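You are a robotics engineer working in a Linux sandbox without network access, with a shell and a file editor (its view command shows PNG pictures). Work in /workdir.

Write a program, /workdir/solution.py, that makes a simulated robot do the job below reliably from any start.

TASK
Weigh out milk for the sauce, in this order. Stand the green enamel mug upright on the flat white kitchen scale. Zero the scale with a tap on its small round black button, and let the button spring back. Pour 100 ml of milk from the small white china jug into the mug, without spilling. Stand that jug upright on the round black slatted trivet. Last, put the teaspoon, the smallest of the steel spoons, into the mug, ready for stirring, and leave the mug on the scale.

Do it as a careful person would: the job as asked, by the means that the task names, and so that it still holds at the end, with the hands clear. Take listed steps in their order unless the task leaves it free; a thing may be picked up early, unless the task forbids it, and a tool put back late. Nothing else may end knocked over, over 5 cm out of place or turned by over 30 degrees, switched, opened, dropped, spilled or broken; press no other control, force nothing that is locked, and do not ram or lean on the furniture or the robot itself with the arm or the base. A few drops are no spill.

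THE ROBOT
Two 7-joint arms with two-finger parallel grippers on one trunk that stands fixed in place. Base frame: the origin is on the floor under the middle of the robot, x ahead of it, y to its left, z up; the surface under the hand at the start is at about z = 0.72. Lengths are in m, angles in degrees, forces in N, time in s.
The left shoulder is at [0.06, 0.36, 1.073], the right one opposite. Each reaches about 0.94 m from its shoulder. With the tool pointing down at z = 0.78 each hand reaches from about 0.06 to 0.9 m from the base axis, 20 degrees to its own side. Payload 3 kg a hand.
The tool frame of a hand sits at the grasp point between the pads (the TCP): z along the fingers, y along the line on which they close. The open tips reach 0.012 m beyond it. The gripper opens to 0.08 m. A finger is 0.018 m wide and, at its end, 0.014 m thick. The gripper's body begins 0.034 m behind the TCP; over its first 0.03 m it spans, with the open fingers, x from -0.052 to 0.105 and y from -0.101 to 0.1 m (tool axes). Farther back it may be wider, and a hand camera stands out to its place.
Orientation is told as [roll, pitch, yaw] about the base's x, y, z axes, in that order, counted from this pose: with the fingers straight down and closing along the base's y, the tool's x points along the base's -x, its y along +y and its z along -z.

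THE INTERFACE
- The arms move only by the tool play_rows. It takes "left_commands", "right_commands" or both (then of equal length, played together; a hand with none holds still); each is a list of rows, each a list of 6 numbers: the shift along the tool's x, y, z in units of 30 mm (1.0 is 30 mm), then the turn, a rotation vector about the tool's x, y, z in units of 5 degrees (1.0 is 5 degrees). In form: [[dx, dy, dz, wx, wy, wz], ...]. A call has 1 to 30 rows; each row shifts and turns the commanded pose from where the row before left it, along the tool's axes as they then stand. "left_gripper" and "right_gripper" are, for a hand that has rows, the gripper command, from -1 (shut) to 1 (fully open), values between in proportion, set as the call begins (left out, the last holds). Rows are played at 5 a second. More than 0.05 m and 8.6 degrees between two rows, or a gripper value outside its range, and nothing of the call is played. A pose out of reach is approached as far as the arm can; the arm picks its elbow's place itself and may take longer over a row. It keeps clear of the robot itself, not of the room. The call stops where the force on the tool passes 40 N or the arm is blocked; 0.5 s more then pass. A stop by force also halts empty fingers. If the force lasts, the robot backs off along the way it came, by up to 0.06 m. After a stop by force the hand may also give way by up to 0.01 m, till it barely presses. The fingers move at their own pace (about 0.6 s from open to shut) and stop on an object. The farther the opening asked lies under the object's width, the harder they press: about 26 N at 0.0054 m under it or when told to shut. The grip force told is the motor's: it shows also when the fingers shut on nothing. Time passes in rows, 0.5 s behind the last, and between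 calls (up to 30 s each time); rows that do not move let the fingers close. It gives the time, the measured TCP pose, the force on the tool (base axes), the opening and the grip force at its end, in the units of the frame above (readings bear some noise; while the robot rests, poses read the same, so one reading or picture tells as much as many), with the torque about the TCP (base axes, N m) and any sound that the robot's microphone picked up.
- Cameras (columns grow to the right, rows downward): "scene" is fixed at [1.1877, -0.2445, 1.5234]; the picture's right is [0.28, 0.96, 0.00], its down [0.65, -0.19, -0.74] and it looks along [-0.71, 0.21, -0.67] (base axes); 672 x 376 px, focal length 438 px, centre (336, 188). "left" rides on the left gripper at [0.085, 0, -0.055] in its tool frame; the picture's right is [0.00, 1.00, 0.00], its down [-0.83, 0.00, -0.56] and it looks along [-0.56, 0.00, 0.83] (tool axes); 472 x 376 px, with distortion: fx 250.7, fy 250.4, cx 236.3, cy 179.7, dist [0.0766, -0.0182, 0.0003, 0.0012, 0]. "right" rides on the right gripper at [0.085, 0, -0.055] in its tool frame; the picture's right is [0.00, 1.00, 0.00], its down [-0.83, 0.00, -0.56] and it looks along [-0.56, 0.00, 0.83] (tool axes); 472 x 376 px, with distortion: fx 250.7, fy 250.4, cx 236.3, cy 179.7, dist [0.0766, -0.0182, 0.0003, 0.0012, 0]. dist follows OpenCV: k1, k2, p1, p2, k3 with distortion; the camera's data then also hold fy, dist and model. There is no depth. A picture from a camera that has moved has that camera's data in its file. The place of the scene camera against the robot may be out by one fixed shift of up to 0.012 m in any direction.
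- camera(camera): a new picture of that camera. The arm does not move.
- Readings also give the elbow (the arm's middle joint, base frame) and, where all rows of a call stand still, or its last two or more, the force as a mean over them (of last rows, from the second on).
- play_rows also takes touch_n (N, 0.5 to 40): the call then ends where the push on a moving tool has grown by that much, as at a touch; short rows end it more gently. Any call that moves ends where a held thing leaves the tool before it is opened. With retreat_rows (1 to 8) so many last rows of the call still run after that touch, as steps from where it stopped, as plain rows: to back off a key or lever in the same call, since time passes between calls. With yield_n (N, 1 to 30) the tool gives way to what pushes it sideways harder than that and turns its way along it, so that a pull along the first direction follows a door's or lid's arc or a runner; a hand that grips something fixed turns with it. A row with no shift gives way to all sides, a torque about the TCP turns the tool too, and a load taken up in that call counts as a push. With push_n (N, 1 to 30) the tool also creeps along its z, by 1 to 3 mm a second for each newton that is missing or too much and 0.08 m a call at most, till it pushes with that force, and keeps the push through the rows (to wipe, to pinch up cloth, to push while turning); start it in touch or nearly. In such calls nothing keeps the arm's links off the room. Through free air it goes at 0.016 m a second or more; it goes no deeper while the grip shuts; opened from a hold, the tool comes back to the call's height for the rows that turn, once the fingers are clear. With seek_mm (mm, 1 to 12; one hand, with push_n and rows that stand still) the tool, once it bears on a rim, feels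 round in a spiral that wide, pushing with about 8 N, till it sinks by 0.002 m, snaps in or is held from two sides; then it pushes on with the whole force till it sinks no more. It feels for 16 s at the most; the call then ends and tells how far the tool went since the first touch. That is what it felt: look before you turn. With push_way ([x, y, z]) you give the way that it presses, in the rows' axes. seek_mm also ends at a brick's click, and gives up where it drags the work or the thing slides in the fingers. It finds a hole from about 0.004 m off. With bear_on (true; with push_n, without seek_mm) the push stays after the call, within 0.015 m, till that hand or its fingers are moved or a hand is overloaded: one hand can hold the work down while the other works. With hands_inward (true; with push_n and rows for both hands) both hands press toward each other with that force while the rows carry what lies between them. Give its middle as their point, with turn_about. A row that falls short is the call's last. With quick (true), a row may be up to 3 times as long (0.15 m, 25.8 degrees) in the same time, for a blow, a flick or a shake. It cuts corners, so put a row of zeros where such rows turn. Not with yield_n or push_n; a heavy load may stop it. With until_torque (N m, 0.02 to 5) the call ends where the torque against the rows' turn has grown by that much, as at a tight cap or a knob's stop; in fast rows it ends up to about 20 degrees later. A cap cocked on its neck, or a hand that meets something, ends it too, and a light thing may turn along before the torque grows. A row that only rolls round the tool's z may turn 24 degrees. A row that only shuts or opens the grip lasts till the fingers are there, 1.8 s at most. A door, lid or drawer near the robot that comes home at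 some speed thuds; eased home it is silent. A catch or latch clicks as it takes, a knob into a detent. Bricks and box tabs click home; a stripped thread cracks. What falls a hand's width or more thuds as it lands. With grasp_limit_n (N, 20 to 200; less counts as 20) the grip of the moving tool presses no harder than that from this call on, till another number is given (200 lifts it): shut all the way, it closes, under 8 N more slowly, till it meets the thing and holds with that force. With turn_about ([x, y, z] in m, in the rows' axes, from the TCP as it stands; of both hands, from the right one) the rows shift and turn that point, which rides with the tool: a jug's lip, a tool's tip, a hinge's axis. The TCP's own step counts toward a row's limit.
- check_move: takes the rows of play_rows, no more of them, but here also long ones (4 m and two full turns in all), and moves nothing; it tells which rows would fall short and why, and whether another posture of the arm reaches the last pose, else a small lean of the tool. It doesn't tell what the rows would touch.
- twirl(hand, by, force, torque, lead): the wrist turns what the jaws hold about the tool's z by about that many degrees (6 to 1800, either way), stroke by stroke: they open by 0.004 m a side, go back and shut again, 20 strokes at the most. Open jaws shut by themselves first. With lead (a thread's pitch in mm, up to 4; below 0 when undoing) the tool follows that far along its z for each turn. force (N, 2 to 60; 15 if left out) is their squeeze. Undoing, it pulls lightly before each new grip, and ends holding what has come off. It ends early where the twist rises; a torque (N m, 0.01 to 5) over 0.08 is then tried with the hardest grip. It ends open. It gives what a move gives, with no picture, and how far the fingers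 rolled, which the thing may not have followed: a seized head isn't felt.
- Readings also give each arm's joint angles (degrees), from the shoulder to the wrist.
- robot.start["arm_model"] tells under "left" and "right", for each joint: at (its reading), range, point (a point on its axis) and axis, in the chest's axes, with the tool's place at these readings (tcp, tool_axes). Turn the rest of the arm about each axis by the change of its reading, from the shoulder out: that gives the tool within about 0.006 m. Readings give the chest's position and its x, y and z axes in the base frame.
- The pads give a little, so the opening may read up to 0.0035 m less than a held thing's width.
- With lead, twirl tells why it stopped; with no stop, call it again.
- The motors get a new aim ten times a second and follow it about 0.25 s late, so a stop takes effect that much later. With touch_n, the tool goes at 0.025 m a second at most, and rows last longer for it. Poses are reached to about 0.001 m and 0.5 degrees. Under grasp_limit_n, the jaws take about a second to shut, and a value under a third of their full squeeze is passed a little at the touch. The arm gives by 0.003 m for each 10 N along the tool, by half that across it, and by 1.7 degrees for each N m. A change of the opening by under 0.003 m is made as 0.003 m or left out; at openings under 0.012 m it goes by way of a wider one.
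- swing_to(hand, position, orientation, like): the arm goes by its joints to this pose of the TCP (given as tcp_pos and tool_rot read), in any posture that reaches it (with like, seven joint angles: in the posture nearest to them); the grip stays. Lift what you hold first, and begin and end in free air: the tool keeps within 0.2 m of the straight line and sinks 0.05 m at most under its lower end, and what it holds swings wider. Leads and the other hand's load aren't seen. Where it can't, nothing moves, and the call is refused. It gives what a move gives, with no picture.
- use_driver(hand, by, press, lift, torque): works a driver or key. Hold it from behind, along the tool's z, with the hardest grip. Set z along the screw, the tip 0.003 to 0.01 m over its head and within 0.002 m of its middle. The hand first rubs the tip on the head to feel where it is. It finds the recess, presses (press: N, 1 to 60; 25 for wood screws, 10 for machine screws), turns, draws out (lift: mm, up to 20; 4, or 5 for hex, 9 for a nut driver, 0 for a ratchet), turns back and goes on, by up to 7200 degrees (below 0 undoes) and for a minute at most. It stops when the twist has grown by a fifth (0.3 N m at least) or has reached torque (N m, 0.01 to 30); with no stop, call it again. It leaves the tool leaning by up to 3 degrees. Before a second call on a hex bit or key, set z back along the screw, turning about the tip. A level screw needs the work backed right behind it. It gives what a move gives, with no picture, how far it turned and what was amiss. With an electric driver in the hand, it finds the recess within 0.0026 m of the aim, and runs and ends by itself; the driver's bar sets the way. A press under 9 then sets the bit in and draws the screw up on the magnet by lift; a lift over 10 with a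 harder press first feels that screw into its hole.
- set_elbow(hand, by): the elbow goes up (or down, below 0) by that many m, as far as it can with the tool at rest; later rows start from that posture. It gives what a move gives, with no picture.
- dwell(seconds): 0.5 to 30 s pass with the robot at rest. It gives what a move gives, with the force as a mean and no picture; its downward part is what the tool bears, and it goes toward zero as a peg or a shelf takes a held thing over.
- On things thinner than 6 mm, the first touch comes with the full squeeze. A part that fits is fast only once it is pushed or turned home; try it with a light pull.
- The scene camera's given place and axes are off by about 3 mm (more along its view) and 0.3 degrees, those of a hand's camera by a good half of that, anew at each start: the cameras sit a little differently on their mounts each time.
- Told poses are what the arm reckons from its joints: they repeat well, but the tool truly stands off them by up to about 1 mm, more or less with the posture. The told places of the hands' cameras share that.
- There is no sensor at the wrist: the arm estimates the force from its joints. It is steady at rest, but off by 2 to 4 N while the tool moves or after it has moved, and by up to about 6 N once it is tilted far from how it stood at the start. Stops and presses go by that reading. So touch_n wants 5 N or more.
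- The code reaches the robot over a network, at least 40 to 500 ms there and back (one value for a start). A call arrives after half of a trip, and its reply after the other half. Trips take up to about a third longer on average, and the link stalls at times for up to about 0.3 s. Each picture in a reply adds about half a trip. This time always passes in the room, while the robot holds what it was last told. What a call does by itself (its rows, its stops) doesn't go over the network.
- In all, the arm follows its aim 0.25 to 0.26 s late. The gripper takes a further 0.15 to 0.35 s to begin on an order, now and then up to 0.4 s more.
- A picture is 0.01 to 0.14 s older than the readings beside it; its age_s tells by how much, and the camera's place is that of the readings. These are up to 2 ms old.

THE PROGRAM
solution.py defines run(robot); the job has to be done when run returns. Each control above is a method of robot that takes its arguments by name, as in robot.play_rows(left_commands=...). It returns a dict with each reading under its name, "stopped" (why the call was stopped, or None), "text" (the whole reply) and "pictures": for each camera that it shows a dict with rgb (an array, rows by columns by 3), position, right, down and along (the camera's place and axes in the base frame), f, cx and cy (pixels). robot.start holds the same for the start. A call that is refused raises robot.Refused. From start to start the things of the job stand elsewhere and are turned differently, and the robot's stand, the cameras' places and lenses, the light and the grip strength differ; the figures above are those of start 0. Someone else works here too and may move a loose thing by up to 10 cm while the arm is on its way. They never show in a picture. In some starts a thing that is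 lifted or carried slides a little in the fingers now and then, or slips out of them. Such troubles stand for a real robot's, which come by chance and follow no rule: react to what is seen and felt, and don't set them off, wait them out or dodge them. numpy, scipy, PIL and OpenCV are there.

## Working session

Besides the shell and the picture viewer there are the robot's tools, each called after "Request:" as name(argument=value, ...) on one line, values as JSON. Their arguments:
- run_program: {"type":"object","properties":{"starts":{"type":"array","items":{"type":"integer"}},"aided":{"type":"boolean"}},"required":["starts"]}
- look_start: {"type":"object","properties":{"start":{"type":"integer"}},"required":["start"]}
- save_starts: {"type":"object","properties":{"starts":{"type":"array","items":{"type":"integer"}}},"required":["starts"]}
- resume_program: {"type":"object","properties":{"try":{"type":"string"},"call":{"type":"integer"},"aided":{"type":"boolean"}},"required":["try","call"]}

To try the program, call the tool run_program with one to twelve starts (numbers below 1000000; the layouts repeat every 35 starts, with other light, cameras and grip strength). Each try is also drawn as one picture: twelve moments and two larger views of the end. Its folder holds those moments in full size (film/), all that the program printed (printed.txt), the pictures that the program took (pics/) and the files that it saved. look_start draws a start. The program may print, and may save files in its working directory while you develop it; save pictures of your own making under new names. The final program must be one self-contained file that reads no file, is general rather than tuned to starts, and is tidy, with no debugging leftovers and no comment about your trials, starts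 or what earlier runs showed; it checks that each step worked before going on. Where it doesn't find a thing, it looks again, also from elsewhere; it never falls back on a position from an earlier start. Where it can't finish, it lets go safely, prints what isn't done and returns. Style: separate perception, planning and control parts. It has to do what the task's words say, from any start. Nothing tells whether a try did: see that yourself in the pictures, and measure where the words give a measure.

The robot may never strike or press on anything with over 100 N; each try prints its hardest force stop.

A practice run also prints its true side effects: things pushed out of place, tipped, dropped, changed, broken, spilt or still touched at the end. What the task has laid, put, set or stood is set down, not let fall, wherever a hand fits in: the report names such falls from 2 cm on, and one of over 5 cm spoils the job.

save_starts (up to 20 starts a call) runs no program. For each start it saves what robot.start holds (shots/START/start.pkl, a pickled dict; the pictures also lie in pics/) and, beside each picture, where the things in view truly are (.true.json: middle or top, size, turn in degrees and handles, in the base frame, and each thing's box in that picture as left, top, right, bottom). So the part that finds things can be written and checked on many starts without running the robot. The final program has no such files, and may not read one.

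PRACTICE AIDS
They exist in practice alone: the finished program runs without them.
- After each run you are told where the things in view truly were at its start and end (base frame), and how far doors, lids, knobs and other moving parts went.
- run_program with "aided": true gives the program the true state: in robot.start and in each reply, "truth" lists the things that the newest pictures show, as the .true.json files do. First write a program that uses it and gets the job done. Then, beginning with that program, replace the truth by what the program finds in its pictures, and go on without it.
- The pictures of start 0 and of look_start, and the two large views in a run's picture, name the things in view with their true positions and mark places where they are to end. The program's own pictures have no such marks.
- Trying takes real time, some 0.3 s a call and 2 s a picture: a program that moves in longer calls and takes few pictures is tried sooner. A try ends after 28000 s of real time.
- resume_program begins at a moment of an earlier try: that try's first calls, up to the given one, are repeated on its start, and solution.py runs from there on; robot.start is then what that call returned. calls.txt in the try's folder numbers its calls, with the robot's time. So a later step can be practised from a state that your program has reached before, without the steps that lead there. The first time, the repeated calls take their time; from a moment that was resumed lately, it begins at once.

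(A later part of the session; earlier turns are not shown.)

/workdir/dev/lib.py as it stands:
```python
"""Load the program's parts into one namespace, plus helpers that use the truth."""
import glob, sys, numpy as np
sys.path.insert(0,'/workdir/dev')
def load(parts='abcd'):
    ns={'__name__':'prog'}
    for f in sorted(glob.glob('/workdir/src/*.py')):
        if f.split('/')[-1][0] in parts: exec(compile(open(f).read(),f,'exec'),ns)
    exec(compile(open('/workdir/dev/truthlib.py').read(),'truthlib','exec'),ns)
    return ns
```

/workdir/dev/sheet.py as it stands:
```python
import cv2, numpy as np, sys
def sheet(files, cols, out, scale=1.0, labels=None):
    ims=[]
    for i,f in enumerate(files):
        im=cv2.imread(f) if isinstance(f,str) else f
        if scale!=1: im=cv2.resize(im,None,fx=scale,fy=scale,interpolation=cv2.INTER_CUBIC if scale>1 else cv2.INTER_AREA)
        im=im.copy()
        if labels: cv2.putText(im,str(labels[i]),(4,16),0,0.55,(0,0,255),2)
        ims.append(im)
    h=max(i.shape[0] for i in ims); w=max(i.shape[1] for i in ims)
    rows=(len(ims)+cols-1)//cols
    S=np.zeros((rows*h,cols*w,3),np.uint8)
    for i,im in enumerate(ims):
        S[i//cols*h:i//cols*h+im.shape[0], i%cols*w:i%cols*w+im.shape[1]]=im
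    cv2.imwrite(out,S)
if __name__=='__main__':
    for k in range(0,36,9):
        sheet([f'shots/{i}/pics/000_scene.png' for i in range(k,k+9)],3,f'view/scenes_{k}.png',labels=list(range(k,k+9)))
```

```bash
cd /workdir && cat src/d3_job.py dev/wrap.py; cat dev/lg.sh
```

```text
class Job:
    """The steps of the job, each checked before the next begins."""

    ATTEMPTS = 10
    ENOUGH = MILK_GRAMS - 3
    GRAMS_PER_DEGREE = 5.5  # the most that a degree of tilt lets out
    RUN_ON = 2.0  # s for which milk goes on running at a steady tilt
    CUT_OFF = 0.8  # s from a picture till tilting back has stopped the flow

    def __init__(self, robot):
        self.worker, self.display = Worker(robot), Display()
        self.rig, self.planner, self.scene = self.worker.rig, self.worker.planner, self.worker.scene
        self.things = self.scene.things
        self.tap_force = 7.0
        self.milk = 0
        self.blind_posts = []  # places from which the display could not be read
        self.spoon_given = False
        self.steps = {"stand the mug on the scale": self.stand_mug, "zero the scale": self.zero_scale,
                      "pour 100 ml of milk": self.pour_milk, "stand the jug on the trivet": self.stand_jug,
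                      "put the teaspoon into the mug": self.put_spoon, "see that all is in place": self.check_all}

    def do(self):
        self.worker.calibrate()
        for name, step in list(self.steps.items()):
            self._persist(step)
            del self.steps[name]
            print("Done:", name)

    def _persist(self, step):
        for _ in range(self.ATTEMPTS):
            try:
                self.worker.find_missing()
                return step()
            except Setback as setback:
                print(f"Trying again: {setback}.")
        raise Unfinished("it went wrong too often")

    def clear_hands(self):
        """Set down whatever is still held and take both hands away."""
        for _ in range(3):
            with suppress(Setback, Unfinished):
                self.worker.free_hands()
        if self.worker.load:
            side, _, grip, *_ = self.worker.load
            self.rig.move(side, at_height(self.rig.aims[side], TABLE), speed=0.025, touch_n=8)
            self.worker.release(None, grip.opening)
        for side in SIDES:
            self.worker.park(side)

    def _weigh(self):
        """Read the scale aslant, clear of the ceiling's glare, and see that the mug is where it was."""
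        for view in self.worker.views_of(to_world(self.things["scale"], [-0.02, 0, 0.03]), slant=40):
            self.worker.confirm("scale", view)
            self.worker.confirm("mug", view)
            self.scene.carver.add(view, self.things)
            grams = self.display.read(view, self.things["scale"])
            if grams is not None:
                return grams
        raise Setback("the scale's display cannot be read")

    def _weigh_mug(self, distance=0.018, angle=35):
        """Stand the mug on the scale, unless it is that near its place there, and read the scale."""
        goals = mug_goals(self.things["scale"], self.planner.shoulders)
        if self.worker.load or not any(near(self.things["mug"], goal.poses[-1], distance, angle) for goal in goals):
            self.worker.stand_on("scale", "mug", lambda *_: goals)
        return self._weigh()

    def stand_mug(self):
        if self._weigh_mug() < 20:
            raise Setback("the scale does not bear the mug")

    def zero_scale(self):
        self._weigh_mug()
        relief, planned = self.scene.relief(), self.things["scale"]
        plan = self.worker.enter(sorted((plan for side in SIDES for plan in self.planner.tap(side, planned, relief)),
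                                        key=lambda plan: plan.cost))
        side, touch = plan.side, compose(invert(planned), plan.path[-1])
        self.rig.move(side, raised(plan.path[-1], HOVER), opening=0)
        view = self.worker.view(side)
        self.worker.confirm("scale", view)
        self.worker.recheck("mug", [view])
        if self.rig.move(side, raised(compose(self.things["scale"], touch), 0.007), speed=0.025, touch_n=8):
            self.rig.tap(side, 0.018, self.tap_force)
        self.rig.move(side, raised(self.rig.aims[side], HOVER - 0.01), speed=0.1)
        if abs(self._weigh()) > 1:
            self.tap_force = min(self.tap_force + 4, 24)
            raise Setback("the scale does not show zero")

    def pour_milk(self):
        def goals(side, hold):
            arm = self.planner.arms[side]
            far = arm.stretch(make_pose(self.things["trivet"][:3] + 0.15 * UP)) > Planner.MAX_STRETCH
            return [goal._replace(cost=goal.cost + 3 * far) for goal in pour_goals(self.things["mug"], hold, arm.shoulder)]

        def posts(pour):
            return [plan for plan in self.planner.watch(pour, self.things["scale"], self.things["mug"])
                    if all(np.linalg.norm(plan.path[-1][:3] - blind[:3]) > 0.04 for blind in self.blind_posts)]

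        self.worker.free_hands()
        self.milk = self._weigh_mug()
        if self.milk < self.ENOUGH:
            pour = self.worker.bring("jug", jug_grips, goals, suits=lambda plan: self.worker.holds_well() and posts(plan))
            while self.milk < self.ENOUGH:
                post = self.worker.enter(posts(pour))
                try:
                    self.rig.move(post.side, *post.path[1:], speed=0.12, opening=FULL_OPENING)
                    if not self._pour_watched(pour.choice.poses[0], post.side):
                        self.blind_posts.append(post.path[-1])
                finally:
                    self.rig.move(post.side, *post.path[1::-1], speed=0.12)
                    self.worker.park(post.side)

    def _pour_watched(self, ready, observer):
        """Pour till the scale shows enough, and right the jug; tell whether the scale could be read."""
        if not self._read_milk(observer):
            return False
        tilt = POUR_TILTS[0]
        try:
            while self.milk < self.ENOUGH:
                for tilt in self._tilts(observer, tilt):
                    self._tilt_jug(ready[5], tilt, 12)
                    if not self.worker.holds_well():
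                        raise Setback("the jug has slid in the fingers")
                tilt = max(tilt - 10, POUR_TILTS[0])
                self._tilt_jug(ready[5], tilt, 30)
                self.rig.wait(1.5)
                if not self._read_milk(observer):
                    return False
            return True
        finally:
            if self.worker.load:
                self._tilt_jug(ready[5], POUR_TILTS[0], 30)
                self.worker.move_load(compose(ready, self.worker.load.hold), spin=20)

    def _tilts(self, observer, tilt):
        """The tilts to go through, in steps that shrink as the scale nears the mark."""
        readings = [(self.rig.time(), self.milk)]
        while tilt <= MAX_TILT:
            yield tilt
            if not (self._read_milk(observer) or self._read_milk(observer)):
                return
            readings.append((self.rig.time(), self.milk))
            seconds, grams = np.subtract(readings[-1], readings[-2])
            rate = max(0.0, grams / seconds)
            if self.milk + rate * self.CUT_OFF >= MILK_GRAMS - 1.5:
                return
            step = 0.7 * (MILK_GRAMS - self.milk - rate * self.RUN_ON) / self.GRAMS_PER_DEGREE
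            tilt += np.clip(step, 0.5 if rate == 0 else 0, 3)
        raise Unfinished("the jug has run dry")

    def _tilt_jug(self, yaw, tilt, spin):
        side, _, _, hold, *_ = self.worker.load
        now = compose(self.rig.aims[side], invert(hold))[4]
        tilts = [step for step in POUR_TILTS if min(now, tilt) + 3 < step < max(now, tilt) - 3][::1 if tilt > now else -1]
        path = [compose(pour_pose(self.things["mug"], yaw, step, hold), hold) for step in tilts + [tilt]]
        self.worker.move_load(*path, speed=0.06, spin=spin)

    def _read_milk(self, observer):
        """See that the mug is in place and update the weight of the milk; tell whether it was legible."""
        view = self.worker.view(observer)
        if self.scene.in_place("mug", view) is False:
            self.scene.missing.append("mug")
            raise Setback("the mug is not under the jug")
        grams = self.display.read(view, self.things["scale"])
        if grams is None or not -3 <= grams - self.milk <= 35:
            return False
        self.milk = grams
        return True

    def stand_jug(self):
        trivet = self.things["trivet"]
        if self.worker.load or flat_distance(self.things["jug"], trivet) > TRIVET_RADIUS - 0.04:
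            self.worker.stand_on("trivet", "jug", lambda side, _: trivet_goals(trivet, self.planner.arms[side].shoulder))

    def put_spoon(self):
        self.worker.free_hands()
        self._weigh_mug(0.07, 180)
        if not self.spoon_given:
            mug = self.things["mug"]
            clearing = self.scene.relief(without="spoon").clearing("spoon", mug[:3])
            plan = self.worker.bring("spoon", spoon_grips, lambda side, hold: spoon_goals(mug, hold, clearing))
            try:
                self._lower_spoon(plan.side, *plan.choice.poses[1:])
            except Setback:
                if self.worker.load or flat_distance(self.things["spoon"], mug) > MUG_WALL:
                    raise
                self.scene.missing.remove("spoon")  # it slipped out over the mug's mouth
            self.spoon_given = True
        if self._weigh() < self.milk + 5:
            self.spoon_given = False
            self.scene.missing.append("spoon")
            raise Setback("the scale does not bear the spoon")

    def _lower_spoon(self, side, above, rest):
        hand_above, hand_at_rest = compose(np.array([above, rest]), self.worker.load.hold)
        self.worker.move_load(hand_above, speed=0.2)
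        self.worker.recheck("mug", self.worker.both_views(side))
        self.rig.move(side, hand_at_rest, speed=0.025, touch_n=6)
        if self.rig.pose(side)[2] > hand_at_rest[2] + 0.035:
            self.worker.move_load(hand_above)
            raise Setback("the spoon did not go into the mug")
        self.worker.release(rest, SPOON_RELEASE)

    def check_all(self):
        self.worker.free_hands()
        self.stand_jug()
        for view in self.worker.views_of(self.things["jug"][:3] + 0.05 * UP):
            self.worker.recheck("trivet", [view])
            return self.worker.confirm("jug", view)
        raise Setback("the jug cannot be seen")


def run(robot):
    job = Job(robot)
    try:
        job.do()
    except (Unfinished, robot.Refused) as reason:
        print(f"Stopped: {reason}. Not done: {'; '.join(job.steps)}.")
    finally:
        job.clear_hands()


# ---------------------------------------------------------------- development logging
import pickle, time as _time, traceback, builtins
np.set_printoptions(precision=4, suppress=True, linewidth=250)
MAXCALLS = 520
Job.ATTEMPTS = 5
_LOG, _META, _S = [], [], {"n": 0, "truth": {}, "t": 0, "tag": ""}


def log(*a):
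    _LOG.append(f"[{_S['n']:3d} {_S['t']:6.1f}] " + " ".join(str(x) for x in a))


def print(*a):
    log("PRINT", *a)
    if not str(a[0]).startswith("Done"):
        builtins.print(f"[{_S['n']}]", *a)


def _true(kind):
    t = _S["truth"].get(TRUE_NAMES[kind])
    if t is None:
        return None
    try:
        return true_jug(t) if kind == "jug" and t.get("tilt", 0) > 0.5 and "handles" in t else true_pose(_S["truth"], kind)
    except Exception:
        return None


def _err(kind, pose):
    t = _true(kind)
    if t is None or pose is None:
        return "notruth"
    return f"err {((pose[:3] - t[:3]) * 1000).round(1)} {wrap(pose[3:] - t[3:]).round(1)} tilt {_S['truth'][TRUE_NAMES[kind]].get('tilt')}"


_call0 = Rig._call
def _call(self, control, **k):
    _S["n"] += 1
    if _S["n"] == MAXCALLS:
        raise Unfinished("DEV call cap")
    try:
        r = _call0(self, control, **k)
    except Exception as e:
        log(control, "REFUSED", str(e)[:300])
        raise
    _S["t"] = self.readings["t"]
    side = k.get("hand") or k.get("camera") or ("left" if "left_commands" in k else "right")
    if control == "camera":
        _S["truth"] = {}
        for t in r.get("truth") or []:
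            if "centre" in t or t["name"] not in _S["truth"]:
                _S["truth"][t["name"]] = t
        _META.append({"n": _S["n"], "side": side, "pic": {a: b for a, b in r["pictures"][side].items() if a != "rgb"},
                      "pose": self.pose(side), "width": self.width(side), "truth": _S["truth"],
                      "poses": {s: self.pose(s) for s in SIDES}, "joints": {s: self.joints(s) for s in SIDES},
                      "things": dict(_S["job"].things) if "job" in _S else {}, "load": _S["job"].worker.load and tuple(map(lambda x: tuple(x) if isinstance(x, Grip) else x, _S["job"].worker.load))})
        log("camera", side)
    else:
        extra = {a: b for a, b in k.items() if "commands" not in a and a not in ("position", "orientation", "like", "hand")}
        log(control, side, len(k.get(side + "_commands", [])), extra, "->", self.pose(side).round(4).tolist(), "w", self.width(side), "g", self.readings[side + "_grasp_force"],
            "F", self.readings[side + "_force"], "q", np.degrees(self.joints(side)).round().astype(int).tolist(),
            ("STOP " + str(r["stopped"])[:150]) if r["stopped"] else "", *[f"{a}={r[a]}" for a in r if "sound" in a and r[a]])
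    return r
Rig._call = _call

_move0 = Rig.move
def _move(self, side, *poses, **k):
    ok = _move0(self, side, *poses, **k)
    if not ok:
        log("  move short", (self.pose(side) - poses[-1]).round(4))
    return ok
Rig.move = _move

_adopt0 = Scene._adopt
def _adopt(self, kind, views, s, bar):
    ok = _adopt0(self, kind, views, s, bar)
    pose = self.things[kind] if ok else s.pose
    log("  SEE", kind, round(float(s.score), 2), pose.round(4), _err(kind, pose))
    return ok
Scene._adopt = _adopt

_hold0 = fit_hold
def fit_hold(kind, view, hand, hold, margin):
    s = _hold0(kind, view, hand, hold, margin)
    log("  HOLD", kind, round(float(s.score), 2), s.pose.round(4), _err(kind, compose(hand, invert(s.pose))))
    return s

_inpl0 = Scene.in_place
def _inpl(self, kind, view):
    r = _inpl0(self, kind, view)
    log("  INPLACE", kind, r, np.round(glimpse(kind, view, self.things[kind]), 2), _err(kind, self.things[kind]))
    return r
Scene.in_place = _inpl

_read0 = Display.read
def _read(self, view, scale):
    g = _read0(self, view, scale)
    log("  READ", g)
    return g
Display.read = _read

_enter0 = Worker.enter
def _enter(self, plans):
    p = _enter0(self, plans)
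    log("  PLAN", p.side, round(p.cost, 1), "of", len(plans), p.choice.hand.round(3) if isinstance(p.choice, Grip) else "", np.degrees(p.joints[0]).round())
    return p
Worker.enter = _enter

_init0 = Job.__init__
def _init(self, robot):
    _S["job"] = self
    _init0(self, robot)
Job.__init__ = _init

_run0 = run
def run(robot):
    t0 = _time.process_time()
    try:
        _run0(robot)
    except Exception:
        builtins.print(traceback.format_exc()[-1500:]); log(traceback.format_exc())
    finally:
        builtins.print("left:", list(_S["job"].steps), "milk", _S["job"].milk, "t", _S["t"], "calls", _S["n"], "cpu", round(_time.process_time() - t0))
        open("log.txt", "w").write("\n".join(_LOG) + "\n")
        pickle.dump(_META, open("meta.pkl", "wb"))
#!/bin/bash
# lg.sh run from to [pattern]
awk -v a=$2 -v b=$3 '{n=substr($0,2,3)+0; if(n>=a&&n<=b)print}' /workdir/runs/$1/log.txt | grep -v "\] camera" | grep -E "${4:-.}" | sed -E 's/ +/ /g; s/play_rows/P/; s/the commanded pose is now the measured one//' | cut -c1-${W:-190}
```

```bash
cd /workdir && W=230 dev/lg.sh 026_start120 270 345; cat dev/runlib.py
```

```text
[270 577.1] swing_to left 0 {} -> [0.5882, 0.2526, 1.0, 0.0, -17.5, -40.4] w 0.08 g 0.1 F [1.4, 0.9, -0.7] q [-12, -2, 23, 137, 18, 31, -44] 
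[270 577.1] PLAN left 0.9 of 12 [-16. -2. 26. 137. 19. 31. -45.]
[271 578.9] P left 5 {'left_gripper': 1.0} -> [0.5884, 0.2535, 0.9005, 0.1, -18.0, -40.9] w 0.08 g 0.0 F [2.7, -0.2, 1.1] q [-11, 11, 23, 140, 18, 15, -47] 
[272 578.9] SEE scale 0.78 [ 0.6776 0.1938 0.72 0. -0. -0.5349] err [ 2.6 -1.2 0. ] [ 0. 0. -0.5] tilt 0
[272 578.9] SEE mug 0.62 [ 0.6874 0.1953 0.738 0. -0. 122.5371] err [-0.1 0.9 0. ] [0. 0. 0.5] tilt 0
[272 578.9] READ 103
[273 601.4] P left 7 {} -> [0.5873, 0.2535, 1.0001, 0.1, -18.0, -40.9] w 0.08 g 0.0 F [1.3, 0.3, -0.2] q [-12, -2, 22, 137, 19, 31, -46] 
[274 604.6] swing_to left 0 {} -> [0.455, 0.4299, 0.9698, -14.9, 26.2, 21.0] w 0.08 g 0.1 F [4.2, -1.0, 0.9] q [31, -4, -48, 136, 15, 72, 0] 
[275 607.2] swing_to left 0 {} -> [0.4027, 0.5257, 1.0003, 0.0, 30.1, 81.5] w 0.08 g 0.1 F [1.8, -1.5, -1.4] q [67, 37, -109, 138, 46, 92, 13] 
[275 607.2] PLAN left 4.9 of 21 [ 0.018 0. 0.016 0. 30. 0. ] [ 68. 36. -110. 138. 46. 91. 13.]
[276 609.4] P left 7 {'left_gripper': -0.30000000000000004} -> [0.3294, 0.4917, 0.8354, -0.1, 30.0, 81.3] w 0.0278 g 0.1 F [3.5, 0.6, 1.6] q [56, 33, -85, 155, 60, 68, -1] 
[277 609.4] SEE spoon 0.82 [ 0.3265 0.4721 0.72 0. -0. 81.6527] err [ 0.5 -0.9 0. ] [ 0. 0. -0.3] tilt 0
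[278 612.0] P left 6 {'left_gripper': -0.30000000000000004} -> [0.3284, 0.4909, 0.7705, -0.1, 30.0, 81.3] w 0.0278 g 0.1 F [2.9, 0.1, 1.6] q [39, 38, -64, 152, 70, 64, -8] 
[279 612.0] SEE spoon 0.84 [ 0.3265 0.4719 0.72 0. -0. 81.6242] err [ 0.5 -1.1 0. ] [ 0. 0. -0.4] tilt 0
[280 615.3] P left 10 {'touch_n': 8} -> [0.3285, 0.4901, 0.7359, -0.1, 30.0, 81.3] w 0.0278 g 0.1 F [1.6, 0.2, 1.2] q [33, 44, -56, 150, 77, 64, -12] 
[281 617.3] P left 4 {'left_gripper': -1.0} -> [0.3284, 0.4902, 0.736, -0.1, 30.0, 81.3] w 0.0053 g 26.9 F [1.6, 0.0, 1.2] q [33, 44, -56, 150, 76, 64, -12] 
[282 619.1] P left 5 {} -> [0.3281, 0.4903, 0.7556, -0.1, 30.0, 81.3] w 0.0053 g 27.3 F [1.3, -0.1, -1.7] q [36, 40, -60, 151, 73, 64, -10] 
[283 621.7] P left 8 {} -> [0.3281, 0.4908, 0.795, -0.1, 30.0, 81.3] w 0.0053 g 27.0 F [1.6, -0.1, -1.6] q [44, 35, -71, 154, 66, 65, -5] 
[284 627.4] P left 25 {} -> [0.3469, 0.1361, 0.7597, -0.3, 29.7, 59.9] w 0.0053 g 27.0 F [2.5, 0.0, 1.0] q [82, 28, -46, 150, 88, 49, 17] 
[285 629.3] P left 5 {'touch_n': 8} -> [0.3473, 0.1363, 0.7465, -0.3, 29.7, 59.9] w 0.0053 g 27.0 F [1.8, 1.2, 0.8] q [80, 31, -44, 149, 90, 50, 15] 
[286 632.2] P left 10 {'touch_n': 6} -> [0.3474, 0.1366, 0.7359, -0.3, 29.8, 59.9] w 0.0053 g 27.5 F [2.2, 1.4, 2.2] q [79, 33, -42, 148, 92, 51, 13] STOP stopped in row 10 (left hand): the force on the tool changed by as much as 
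[286 632.2] move short [-0.0016 0.001 0. -0.3 -0.2 -0.1 ]
[287 634.2] P left 4 {'left_gripper': -0.30000000000000004} -> [0.3472, 0.1363, 0.7359, -0.3, 29.7, 59.9] w 0.0283 g 0.1 F [2.4, 0.8, 2.0] q [79, 33, -42, 148, 92, 51, 13] 
[288 637.4] P left 12 {} -> [0.3564, 0.1514, 0.8313, -0.3, 29.7, 59.9] w 0.0283 g 0.1 F [1.8, 0.1, -0.7] q [88, 9, -58, 156, 66, 41, 30] 
[289 637.4] SEE spoon 0.88 [ 0.3391 0.1209 0.72 0. -0. 59.7327] err [ 0.1 -1.1 1. ] [ 0. 0. -0.3] tilt 3
[290 642.0] P left 9 {} -> [0.3725, 0.141, 1.0006, 0.0, 29.8, 59.7] w 0.0283 g 0.1 F [2.0, 1.0, -0.5] q [66, -28, -42, 155, 15, 50, 77] 
[291 645.9] swing_to left 0 {} -> [0.3297, 0.0925, 0.9995, 0.2, 30.0, -120.5] w 0.0283 g 0.1 F [1.3, 0.0, -0.2] q [61, -16, -4, 147, -31, 66, -47] 
[291 645.9] PLAN left 1.6 of 40 [ -0.028 0. 0.016 0. 30. 180. ] [ 60. -16. -4. 147. -30. 67. -47.]
[292 648.1] P left 7 {'left_gripper': -0.30000000000000004} -> [0.3245, 0.0965, 0.836, -0.1, 30.2, -120.1] w 0.0283 g 0.0 F [1.0, 0.1, 0.9] q [58, 7, -4, 151, -41, 43, -31] 
[293 648.1] SEE spoon 0.9 [ 0.3396 0.1211 0.72 0. -0. 59.8945] err [ 0.6 -0.9 1. ] [ 0. 0. -0.1] tilt 3
[294 650.8] P left 6 {'left_gripper': -0.30000000000000004} -> [0.3245, 0.0967, 0.7718, -0.1, 30.1, -120.1] w 0.0283 g 0.1 F [1.0, -1.3, 2.0] q [57, 19, -6, 147, -48, 36, -23] 
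[295 650.8] SEE spoon 0.92 [ 0.3393 0.1208 0.72 0. -0. 59.7737] err [ 0.3 -1.2 1. ] [ 0. 0. -0.2] tilt 3
[296 654.1] P left 10 {'touch_n': 8} -> [0.3246, 0.0968, 0.7364, -0.1, 30.1, -120.1] w 0.0283 g 0.1 F [1.8, -0.2, -0.1] q [60, 26, -8, 145, -51, 32, -19] 
[297 656.3] P left 4 {'left_gripper': -1.0} -> [0.3247, 0.0967, 0.7365, -0.1, 30.1, -120.1] w 0.0067 g 26.9 F [1.8, 0.1, -0.1] q [60, 26, -8, 145, -51, 32, -20] 
[298 658.2] P left 5 {} -> [0.3247, 0.0965, 0.756, -0.1, 30.1, -120.1] w 0.0067 g 27.4 F [0.0, 0.2, -1.1] q [59, 22, -7, 146, -49, 34, -22] 
[299 659.6] P left 2 {} -> [0.3248, 0.0967, 0.7611, -0.1, 30.1, -120.1] w 0.0067 g 26.9 F [2.7, 0.2, -0.8] q [59, 21, -7, 147, -49, 34, -22] 
[300 663.3] P left 15 {} -> [0.4418, 0.2045, 0.8378, 0.0, -37.8, -99.7] w 0.0067 g 27.4 F [1.6, 0.9, -1.1] q [-35, 14, 47, 150, 58, 34, -141] 
[301 666.9] P left 14 {} -> [0.4418, 0.2037, 0.9307, 0.0, -37.8, -99.8] w 0.0067 g 27.1 F [1.4, 1.0, -2.6] q [-36, -9, 46, 150, 59, 54, -134] 
[302 668.3] P left 9 {} -> [0.5229, 0.1943, 0.9301, -0.3, -37.8, -99.7] w 0.0 g 20.1 F [0.6, 0.5, 0.0] q [-35, 8, 46, 137, 46, 48, -124] STOP stopped in row 4 (left hand): the held thing left the tool; 
[302 668.3] move short [-0.1607 0.0208 -0.0002 -0.3 0.2 0.3 ]
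[303 670.1] dwell right 0 {'seconds': 1.0} -> [0.3606, -0.4501, 1.1296, 20.1, 14.2, -0.2] w 0.08 g 0.1 F [-1.0, 1.1, -2.6] q [-8, -32, -14, 138, 7, 92, -17] 
[304 672.0] P left 4 {'left_gripper': -0.30000000000000004} -> [0.523, 0.1942, 0.93, -0.1, -37.8, -99.7] w 0.0281 g 0.1 F [1.2, 0.2, -0.3] q [-35, 8, 46, 137, 46, 48, -124] 
[305 675.2] P left 12 {} -> [0.5265, 0.2154, 1.0232, -0.1, -37.7, -99.7] w 0.0281 g 0.0 F [2.8, 0.3, -1.2] q [-37, -5, 42, 133, 47, 64, -121] 
[305 675.2] PRINT Trying again: the spoon slipped out.
[306 679.2] swing_to left 0 {} -> [0.525, 0.1892, 0.9999, 0.2, 24.2, -20.1] w 0.0281 g 0.0 F [-0.3, -0.4, 1.2] q [-19, 13, 42, 114, -7, 81, 6] 
[306 679.2] PLAN left 0.0 of 12 [-21. 13. 44. 114. -8. 81. 7.]
[307 680.9] P left 4 {'left_gripper': 1.0} -> [0.5244, 0.1885, 0.9304, 0.1, 24.3, -20.1] w 0.0798 g 0.0 F [2.8, 1.7, 1.7] q [-17, 19, 39, 117, -12, 72, 9] 
[308 680.9] SEE spoon 0.8 [ 0.504 0.0787 0.72 0. -0. 67.8701] err [-0. 0.7 3. ] [0. 0. 1.9] tilt 13
[309 684.3] P left 6 {} -> [0.5249, 0.189, 1.0002, 0.1, 24.2, -20.1] w 0.0798 g 0.1 F [2.1, 0.7, -0.1] q [-18, 13, 40, 114, -7, 81, 6] 
[310 686.5] swing_to left 0 {} -> [0.5879, 0.2541, 1.0, -0.2, -17.7, -40.7] w 0.0798 g 0.1 F [1.5, -1.4, -1.1] q [-22, -2, 33, 137, 20, 31, -46] 
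[310 686.5] PLAN left 0.9 of 12 [-16. -2. 26. 137. 19. 31. -45.]
[311 688.3] P left 5 {'left_gripper': 1.0} -> [0.5891, 0.2527, 0.9001, 0.4, -17.9, -40.4] w 0.0798 g 0.1 F [1.0, -0.3, 0.9] q [-19, 12, 30, 140, 11, 14, -41] 
[312 688.3] SEE scale 0.73 [ 0.6773 0.194 0.72 0. -0. -0.5726] err [ 2.3 -1. 0. ] [ 0. 0. -0.6] tilt 0
[312 688.3] SEE mug 0.57 [ 0.6869 0.1955 0.738 0. -0. 122.6693] err [-0.6 1. 0. ] [0. 0. 0.7] tilt 0
[312 688.3] READ 103
[313 715.1] P left 7 {} -> [0.5882, 0.2521, 1.0001, 0.4, -17.9, -40.3] w 0.0798 g 0.0 F [1.6, 0.1, -0.7] q [-22, -2, 32, 137, 19, 30, -45] 
[314 717.5] swing_to left 0 {} -> [0.4937, 0.0531, 1.0007, 8.0, 30.1, -112.2] w 0.0798 g 0.2 F [0.9, 1.4, -1.3] q [24, 5, 21, 125, -38, 60, -48] 
[314 717.5] PLAN left 24.4 of 33 [ -0.028 0. 0.019 8. 30. 180. ] [ 24. 5. 21. 125. -38. 60. -48.]
[315 719.7] P left 7 {'left_gripper': -0.30000000000000004} -> [0.4932, 0.0517, 0.8385, 8.0, 30.1, -112.0] w 0.0276 g 0.0 F [1.0, -0.8, 1.9] q [26, 24, 17, 125, -54, 49, -30] 
[316 719.7] SEE spoon 0.84 [ 0.5049 0.0771 0.72 0. -0. 67.1249] err [ 0.9 -0.9 3. ] [0. 0. 1.1] tilt 13
[317 722.3] P left 6 {'left_gripper': -0.30000000000000004} -> [0.493, 0.0507, 0.7735, 8.0, 30.1, -112.6] w 0.0276 g 0.1 F [1.0, -1.0, 1.7] q [28, 33, 14, 122, -61, 46, -24] 
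[318 722.3] SEE spoon 0.87 [ 0.5044 0.077 0.72 0. -0. 66.9723] err [ 0.4 -1. 3. ] [0. 0. 1.] tilt 13
[319 725.3] P left 10 {'touch_n': 8} -> [0.4928, 0.0499, 0.7541, 8.8, 29.5, -112.8] w 0.0276 g 0.1 F [-2.8, 1.9, 4.7] q [29, 35, 12, 121, -64, 43, -21] STOP stopped in row 8 (left hand): the force on the tool changed by as much as
[319 725.3] move short [-0.0006 -0.0013 0.0149 0.8 -0.5 0.2277]
[320 726.8] P left 4 {'left_gripper': -0.30000000000000004} -> [0.4931, 0.0501, 0.7544, 8.8, 29.9, -112.9] w 0.0276 g 0.1 F [-0.3, 0.0, 0.9] q [29, 35, 12, 121, -64, 44, -21] 
[321 730.0] P left 12 {} -> [0.4824, 0.0354, 0.8493, 8.1, 30.0, -112.7] w 0.0276 g 0.0 F [0.8, 1.1, -2.1] q [27, 23, 18, 125, -52, 50, -30] 
[321 730.0] PRINT Trying again: the fingers missed the spoon.
[322 732.5] P left 8 {} -> [0.4833, 0.0345, 0.9996, 8.0, 29.9, -112.8] w 0.0276 g 0.0 F [2.3, 0.0, -1.2] q [25, 6, 22, 124, -38, 62, -46] 
[323 734.8] swing_to left 0 {} -> [0.5881, 0.2529, 1.0006, -0.1, -17.9, -40.4] w 0.0276 g 0.0 F [0.6, -0.3, -0.5] q [-12, -2, 22, 137, 19, 31, -45] 
[323 734.8] PLAN left 0.9 of 12 [-16. -2. 26. 137. 19. 31. -45.]
[324 736.7] P left 5 {'left_gripper': 1.0} -> [0.587, 0.2539, 0.8986, 0.0, -17.8, -40.5] w 0.08 g 0.0 F [1.9, 1.7, 0.9] q [-11, 11, 22, 140, 18, 15, -47] 
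[325 736.7] SEE scale 0.77 [ 0.6772 0.1938 0.72 0. -0. -0.563 ] err [ 2.2 -1.2 0. ] [ 0. 0. -0.6] tilt 0
[325 736.7] SEE mug 0.62 [ 0.6867 0.1954 0.738 0. -0. 122.5272] err [-0.8 1. 0. ] [0. 0. 0.5] tilt 0
[325 736.7] READ 103
[326 763.2] P left 7 {} -> [0.5869, 0.2542, 0.9996, 0.0, -17.8, -40.4] w 0.08 g 0.1 F [2.4, -0.4, -1.9] q [-11, -2, 22, 137, 19, 31, -45] 
[327 765.7] swing_to left 0 {} -> [0.3595, 0.4505, 1.1306, -20.1, 13.9, 0.1] w 0.08 g 0.0 F [3.4, -1.1, 0.7] q [-7, -32, -15, 138, 7, 92, -17] 
[328 769.3] swing_to right 0 {} -> [0.4923, 0.0499, 1.0001, 7.9, 39.9, -113.1] w 0.08 g 0.0 F [0.8, 0.0, -0.2] q [44, 7, 6, 132, 71, 2, 96] 
[328 769.3] PLAN right 25.0 of 39 [ -0.03 0. 0.019 8. 40. 180. ] [ 51. 7. -0. 132. 73. 3. 94.]
[329 771.4] P right 7 {'right_gripper': -0.30000000000000004} -> [0.4939, 0.0493, 0.839, 8.2, 40.2, -112.8] w 0.0276 g 0.0 F [0.9, 1.0, -1.1] q [55, 28, -8, 118, 136, 10, 32] 
[330 771.4] SEE spoon 0.84 [ 0.5045 0.0768 0.72 0. -0. 67.2966] err [ 0.5 -1.2 3. ] [0. 0. 1.3] tilt 13
[331 774.0] P right 6 {'right_gripper': -0.30000000000000004} -> [0.4944, 0.0494, 0.7737, 8.1, 40.1, -112.8] w 0.0276 g 0.0 F [-0.5, 0.8, 0.0] q [58, 37, -12, 115, 144, 16, 25] 
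[332 774.0] SEE spoon 0.88 [ 0.5044 0.0763 0.72 0. -0. 67.1539] err [ 0.4 -1.7 3. ] [0. 0. 1.2] tilt 13
[333 776.7] P right 10 {'touch_n': 8} -> [0.4941, 0.0494, 0.7609, 8.5, 40.0, -112.7] w 0.0276 g 0.1 F [-0.6, 0.8, -0.4] q [58, 39, -12, 114, 146, 17, 24] STOP stopped in row 6 (right hand): the force on the tool changed by as much
[333 776.7] move short [0.0012 0.0005 0.022 0.5 0. 0.1461]
[334 778.3] P right 4 {'right_gripper': -0.30000000000000004} -> [0.4942, 0.0492, 0.761, 8.3, 40.1, -112.8] w 0.0276 g 0.1 F [-1.8, 0.8, 0.3] q [58, 39, -12, 114, 146, 17, 24] 
[335 781.5] P right 12 {} -> [0.4809, 0.0299, 0.8523, 8.1, 40.1, -112.9] w 0.0276 g 0.1 F [0.0, 0.6, -4.1] q [55, 24, -8, 123, 136, 10, 30] 
[335 781.5] PRINT Trying again: the fingers missed the spoon.
[335 781.5] PRINT Stopped: it went wrong too often. Not done: put the teaspoon into the mug; see that all is in place.
[336 783.9] P right 8 {} -> [0.4813, 0.0295, 0.9999, 8.0, 40.1, -112.9] w 0.0276 g 0.2 F [-0.5, 0.8, -4.3] q [45, 4, 5, 135, 78, 3, 89] 
[337 787.3] swing_to right 0 {} -> [0.3597, -0.4499, 1.13, 20.0, 13.7, 0.2] w 0.0276 g 0.1 F [1.4, 1.7, -1.0] q [-7, -32, -15, 139, 7, 92, -17] 
import pickle, sys, cv2, glob
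from lib import load
_main=__name__=='__main__'; ns=load('abcd'); globals().update(ns)
from sheet import sheet
np.set_printoptions(precision=4,suppress=True,linewidth=220)
def metas(run):
    M=pickle.load(open(f'/workdir/runs/{run}/meta.pkl','rb'))
    files=[f for f in sorted(glob.glob(f'/workdir/runs/{run}/pics/*.png'),key=lambda f:int(f.split('/')[-1].split('_')[0])) if not f.split('/')[-1].startswith('000')]
    files=files[len(files)-len(M):]
    for m,f in zip(M,files):
        assert m['side'] in f,(m['n'],f); m['file']=f
    return {m['n']:m for m in M}
def rview(run,m):
    rgb=cv2.imread(m['file'])[...,::-1]
    return View(dict(m['pic'],rgb=rgb),m['pose'],m['width'],offset_of(run,m['side']))
import functools
@functools.cache
def offset_of(run,side):
    m=next(m for m in metas(run).values() if m['side']==side and m['width']>0.0795)
    first=glob.glob(f'/workdir/runs/{run}/pics/000_{side}.png')[0]
    return camera_offset(dict(m['pic'],rgb=cv2.imread(m['file'])[...,::-1]),m['pose'],dict(rgb=cv2.imread(first)[...,::-1]))
def label(im,t):
    im=np.ascontiguousarray(im); cv2.putText(im,str(t),(4,16),0,0.55,(0,0,255),2); return im
def warp(view,scale,res=0.0003):
    u,v=np.meshgrid(np.arange(-0.036,0.036,res),np.arange(-0.016,0.016,res))
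    return view.sample(view.rgb,to_world(scale,SCALE_DISPLAY+np.dstack([-v,-u,0*u])))[...,::-1].astype(np.uint8)
if _main:
    ims=[]
    for a in sys.argv[2:]:
        run,nums=a.split(':'); M=metas(run)
        for n in nums.split(','):
            kinds=n.lstrip('0123456789'); n=int(n[:len(n)-len(kinds)]); m=M[n]; v=rview(run,m); th=[]
            if 'h' in kinds and m['load']: th.append((m['load'][1],compose(m['pose'],invert(m['load'][3]))))
            for c,k in zip('mjsct',('mug','jug','spoon','scale','trivet')):
                if c in kinds: th.append((k,m['things'][k]))
            ims.append(label(drawn(v,th,1) if kinds else v.rgb[...,::-1].astype(np.uint8),f'{run[-7:]} {n}'))
    sheet(ims,int(sys.argv[1]),'/workdir/view/a.png')

import re
def states_from_log(run):
    out={}; cur={}
    for l in open(f'/workdir/runs/{run}/log.txt'):
        m=re.match(r'\[ *(\d+) +[\d.]+\] (play_rows|swing_to) (left|right) .*-> (\[[^\]]*\]).* q (\[[^\]]*\])',l)
        if m: cur[m[3]]=(np.array(eval(m[4])),np.radians(eval(m[5])))
        m=re.match(r'\[ *(\d+) ',l)
        if m: out[int(m[1])]=dict(cur)
    return out
_st=pickle.load(open('/workdir/shots/0/start.pkl','rb'))
ARMS={s:Arm(_st['arm_model'][s],np.array(_st['chest position']),np.array(_st['chest axes'])) for s in SIDES}
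def masked(run,m,S):
    v=rview(run,m); o=other_side(m['side']); S=S[m['n']]
    v.hide({m['load'][1]:compose(S[m['load'][0]][0],invert(m['load'][3]))} if m['load'] else {},
           zip(ARMS[o].spheres(S[o][1][None])[0],ARM_RADII) if o in S else ())
    return v

def scene_at(run,n):
    """Planner and Scene as they stood at call n (carver from the survey's pictures)."""
    M=metas(run); ks=list(M); first=next(k for k in ks if len(M[k]['things'])==5)
    sc=Scene(); sc.missing=[]
    sc.carver=Carver([rview(run,M[k]) for k in ks if k<first],M[first]['things'])
    sc.things.update(M[min(k for k in ks if k>=n)]['things'] if n<=ks[-1] else M[ks[-1]]['things'])
    return Planner(_st),sc,M
def show_relief(r,paths=(),name='/workdir/view/a.png'):
    im=cv2.applyColorMap(np.clip((r.heights-TABLE)*2200,0,255).astype(np.uint8),cv2.COLORMAP_VIRIDIS); im[~r.clear&(r.heights<=TABLE)]=90
    im=cv2.resize(im,None,fx=3,fy=3,interpolation=cv2.INTER_NEAREST)
    for p in paths:
        for q in p:
            i,j=Relief.cells(q); cv2.circle(im,(int(j*3),int(i*3)),3,(0,0,255),-1)
    im=np.ascontiguousarray(im[::-1,::-1])
    return im

import json
def first_views(run):
    out=[]
    for side in SIDES:
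        j=json.load(open(f'/workdir/runs/{run}/pics/000_{side}.json')); rgb=cv2.imread(f'/workdir/runs/{run}/pics/000_{side}.png')[...,::-1]
        m=next(m for m in metas(run).values() if m['side']==side); pic=dict(m['pic'],rgb=rgb,**{k:np.array(j[k]) for k in ('position','right','down','along')})
        A=lambda p:np.array([p[k] for k in ('right','down','along')],float).T
        R=A(pic)@np.linalg.inv(A(m['pic'])); hand=pose_from(pic['position']+R@(m['pose'][:3]-m['pic']['position']),R@axes(m['pose']))
        out.append(View(pic,hand,0.08,offset_of(run,side)))
    return out
def survey_views(run,n=12):
    M=metas(run); return first_views(run)+[rview(run,M[k]) for k in M if 4<k<=n]
```

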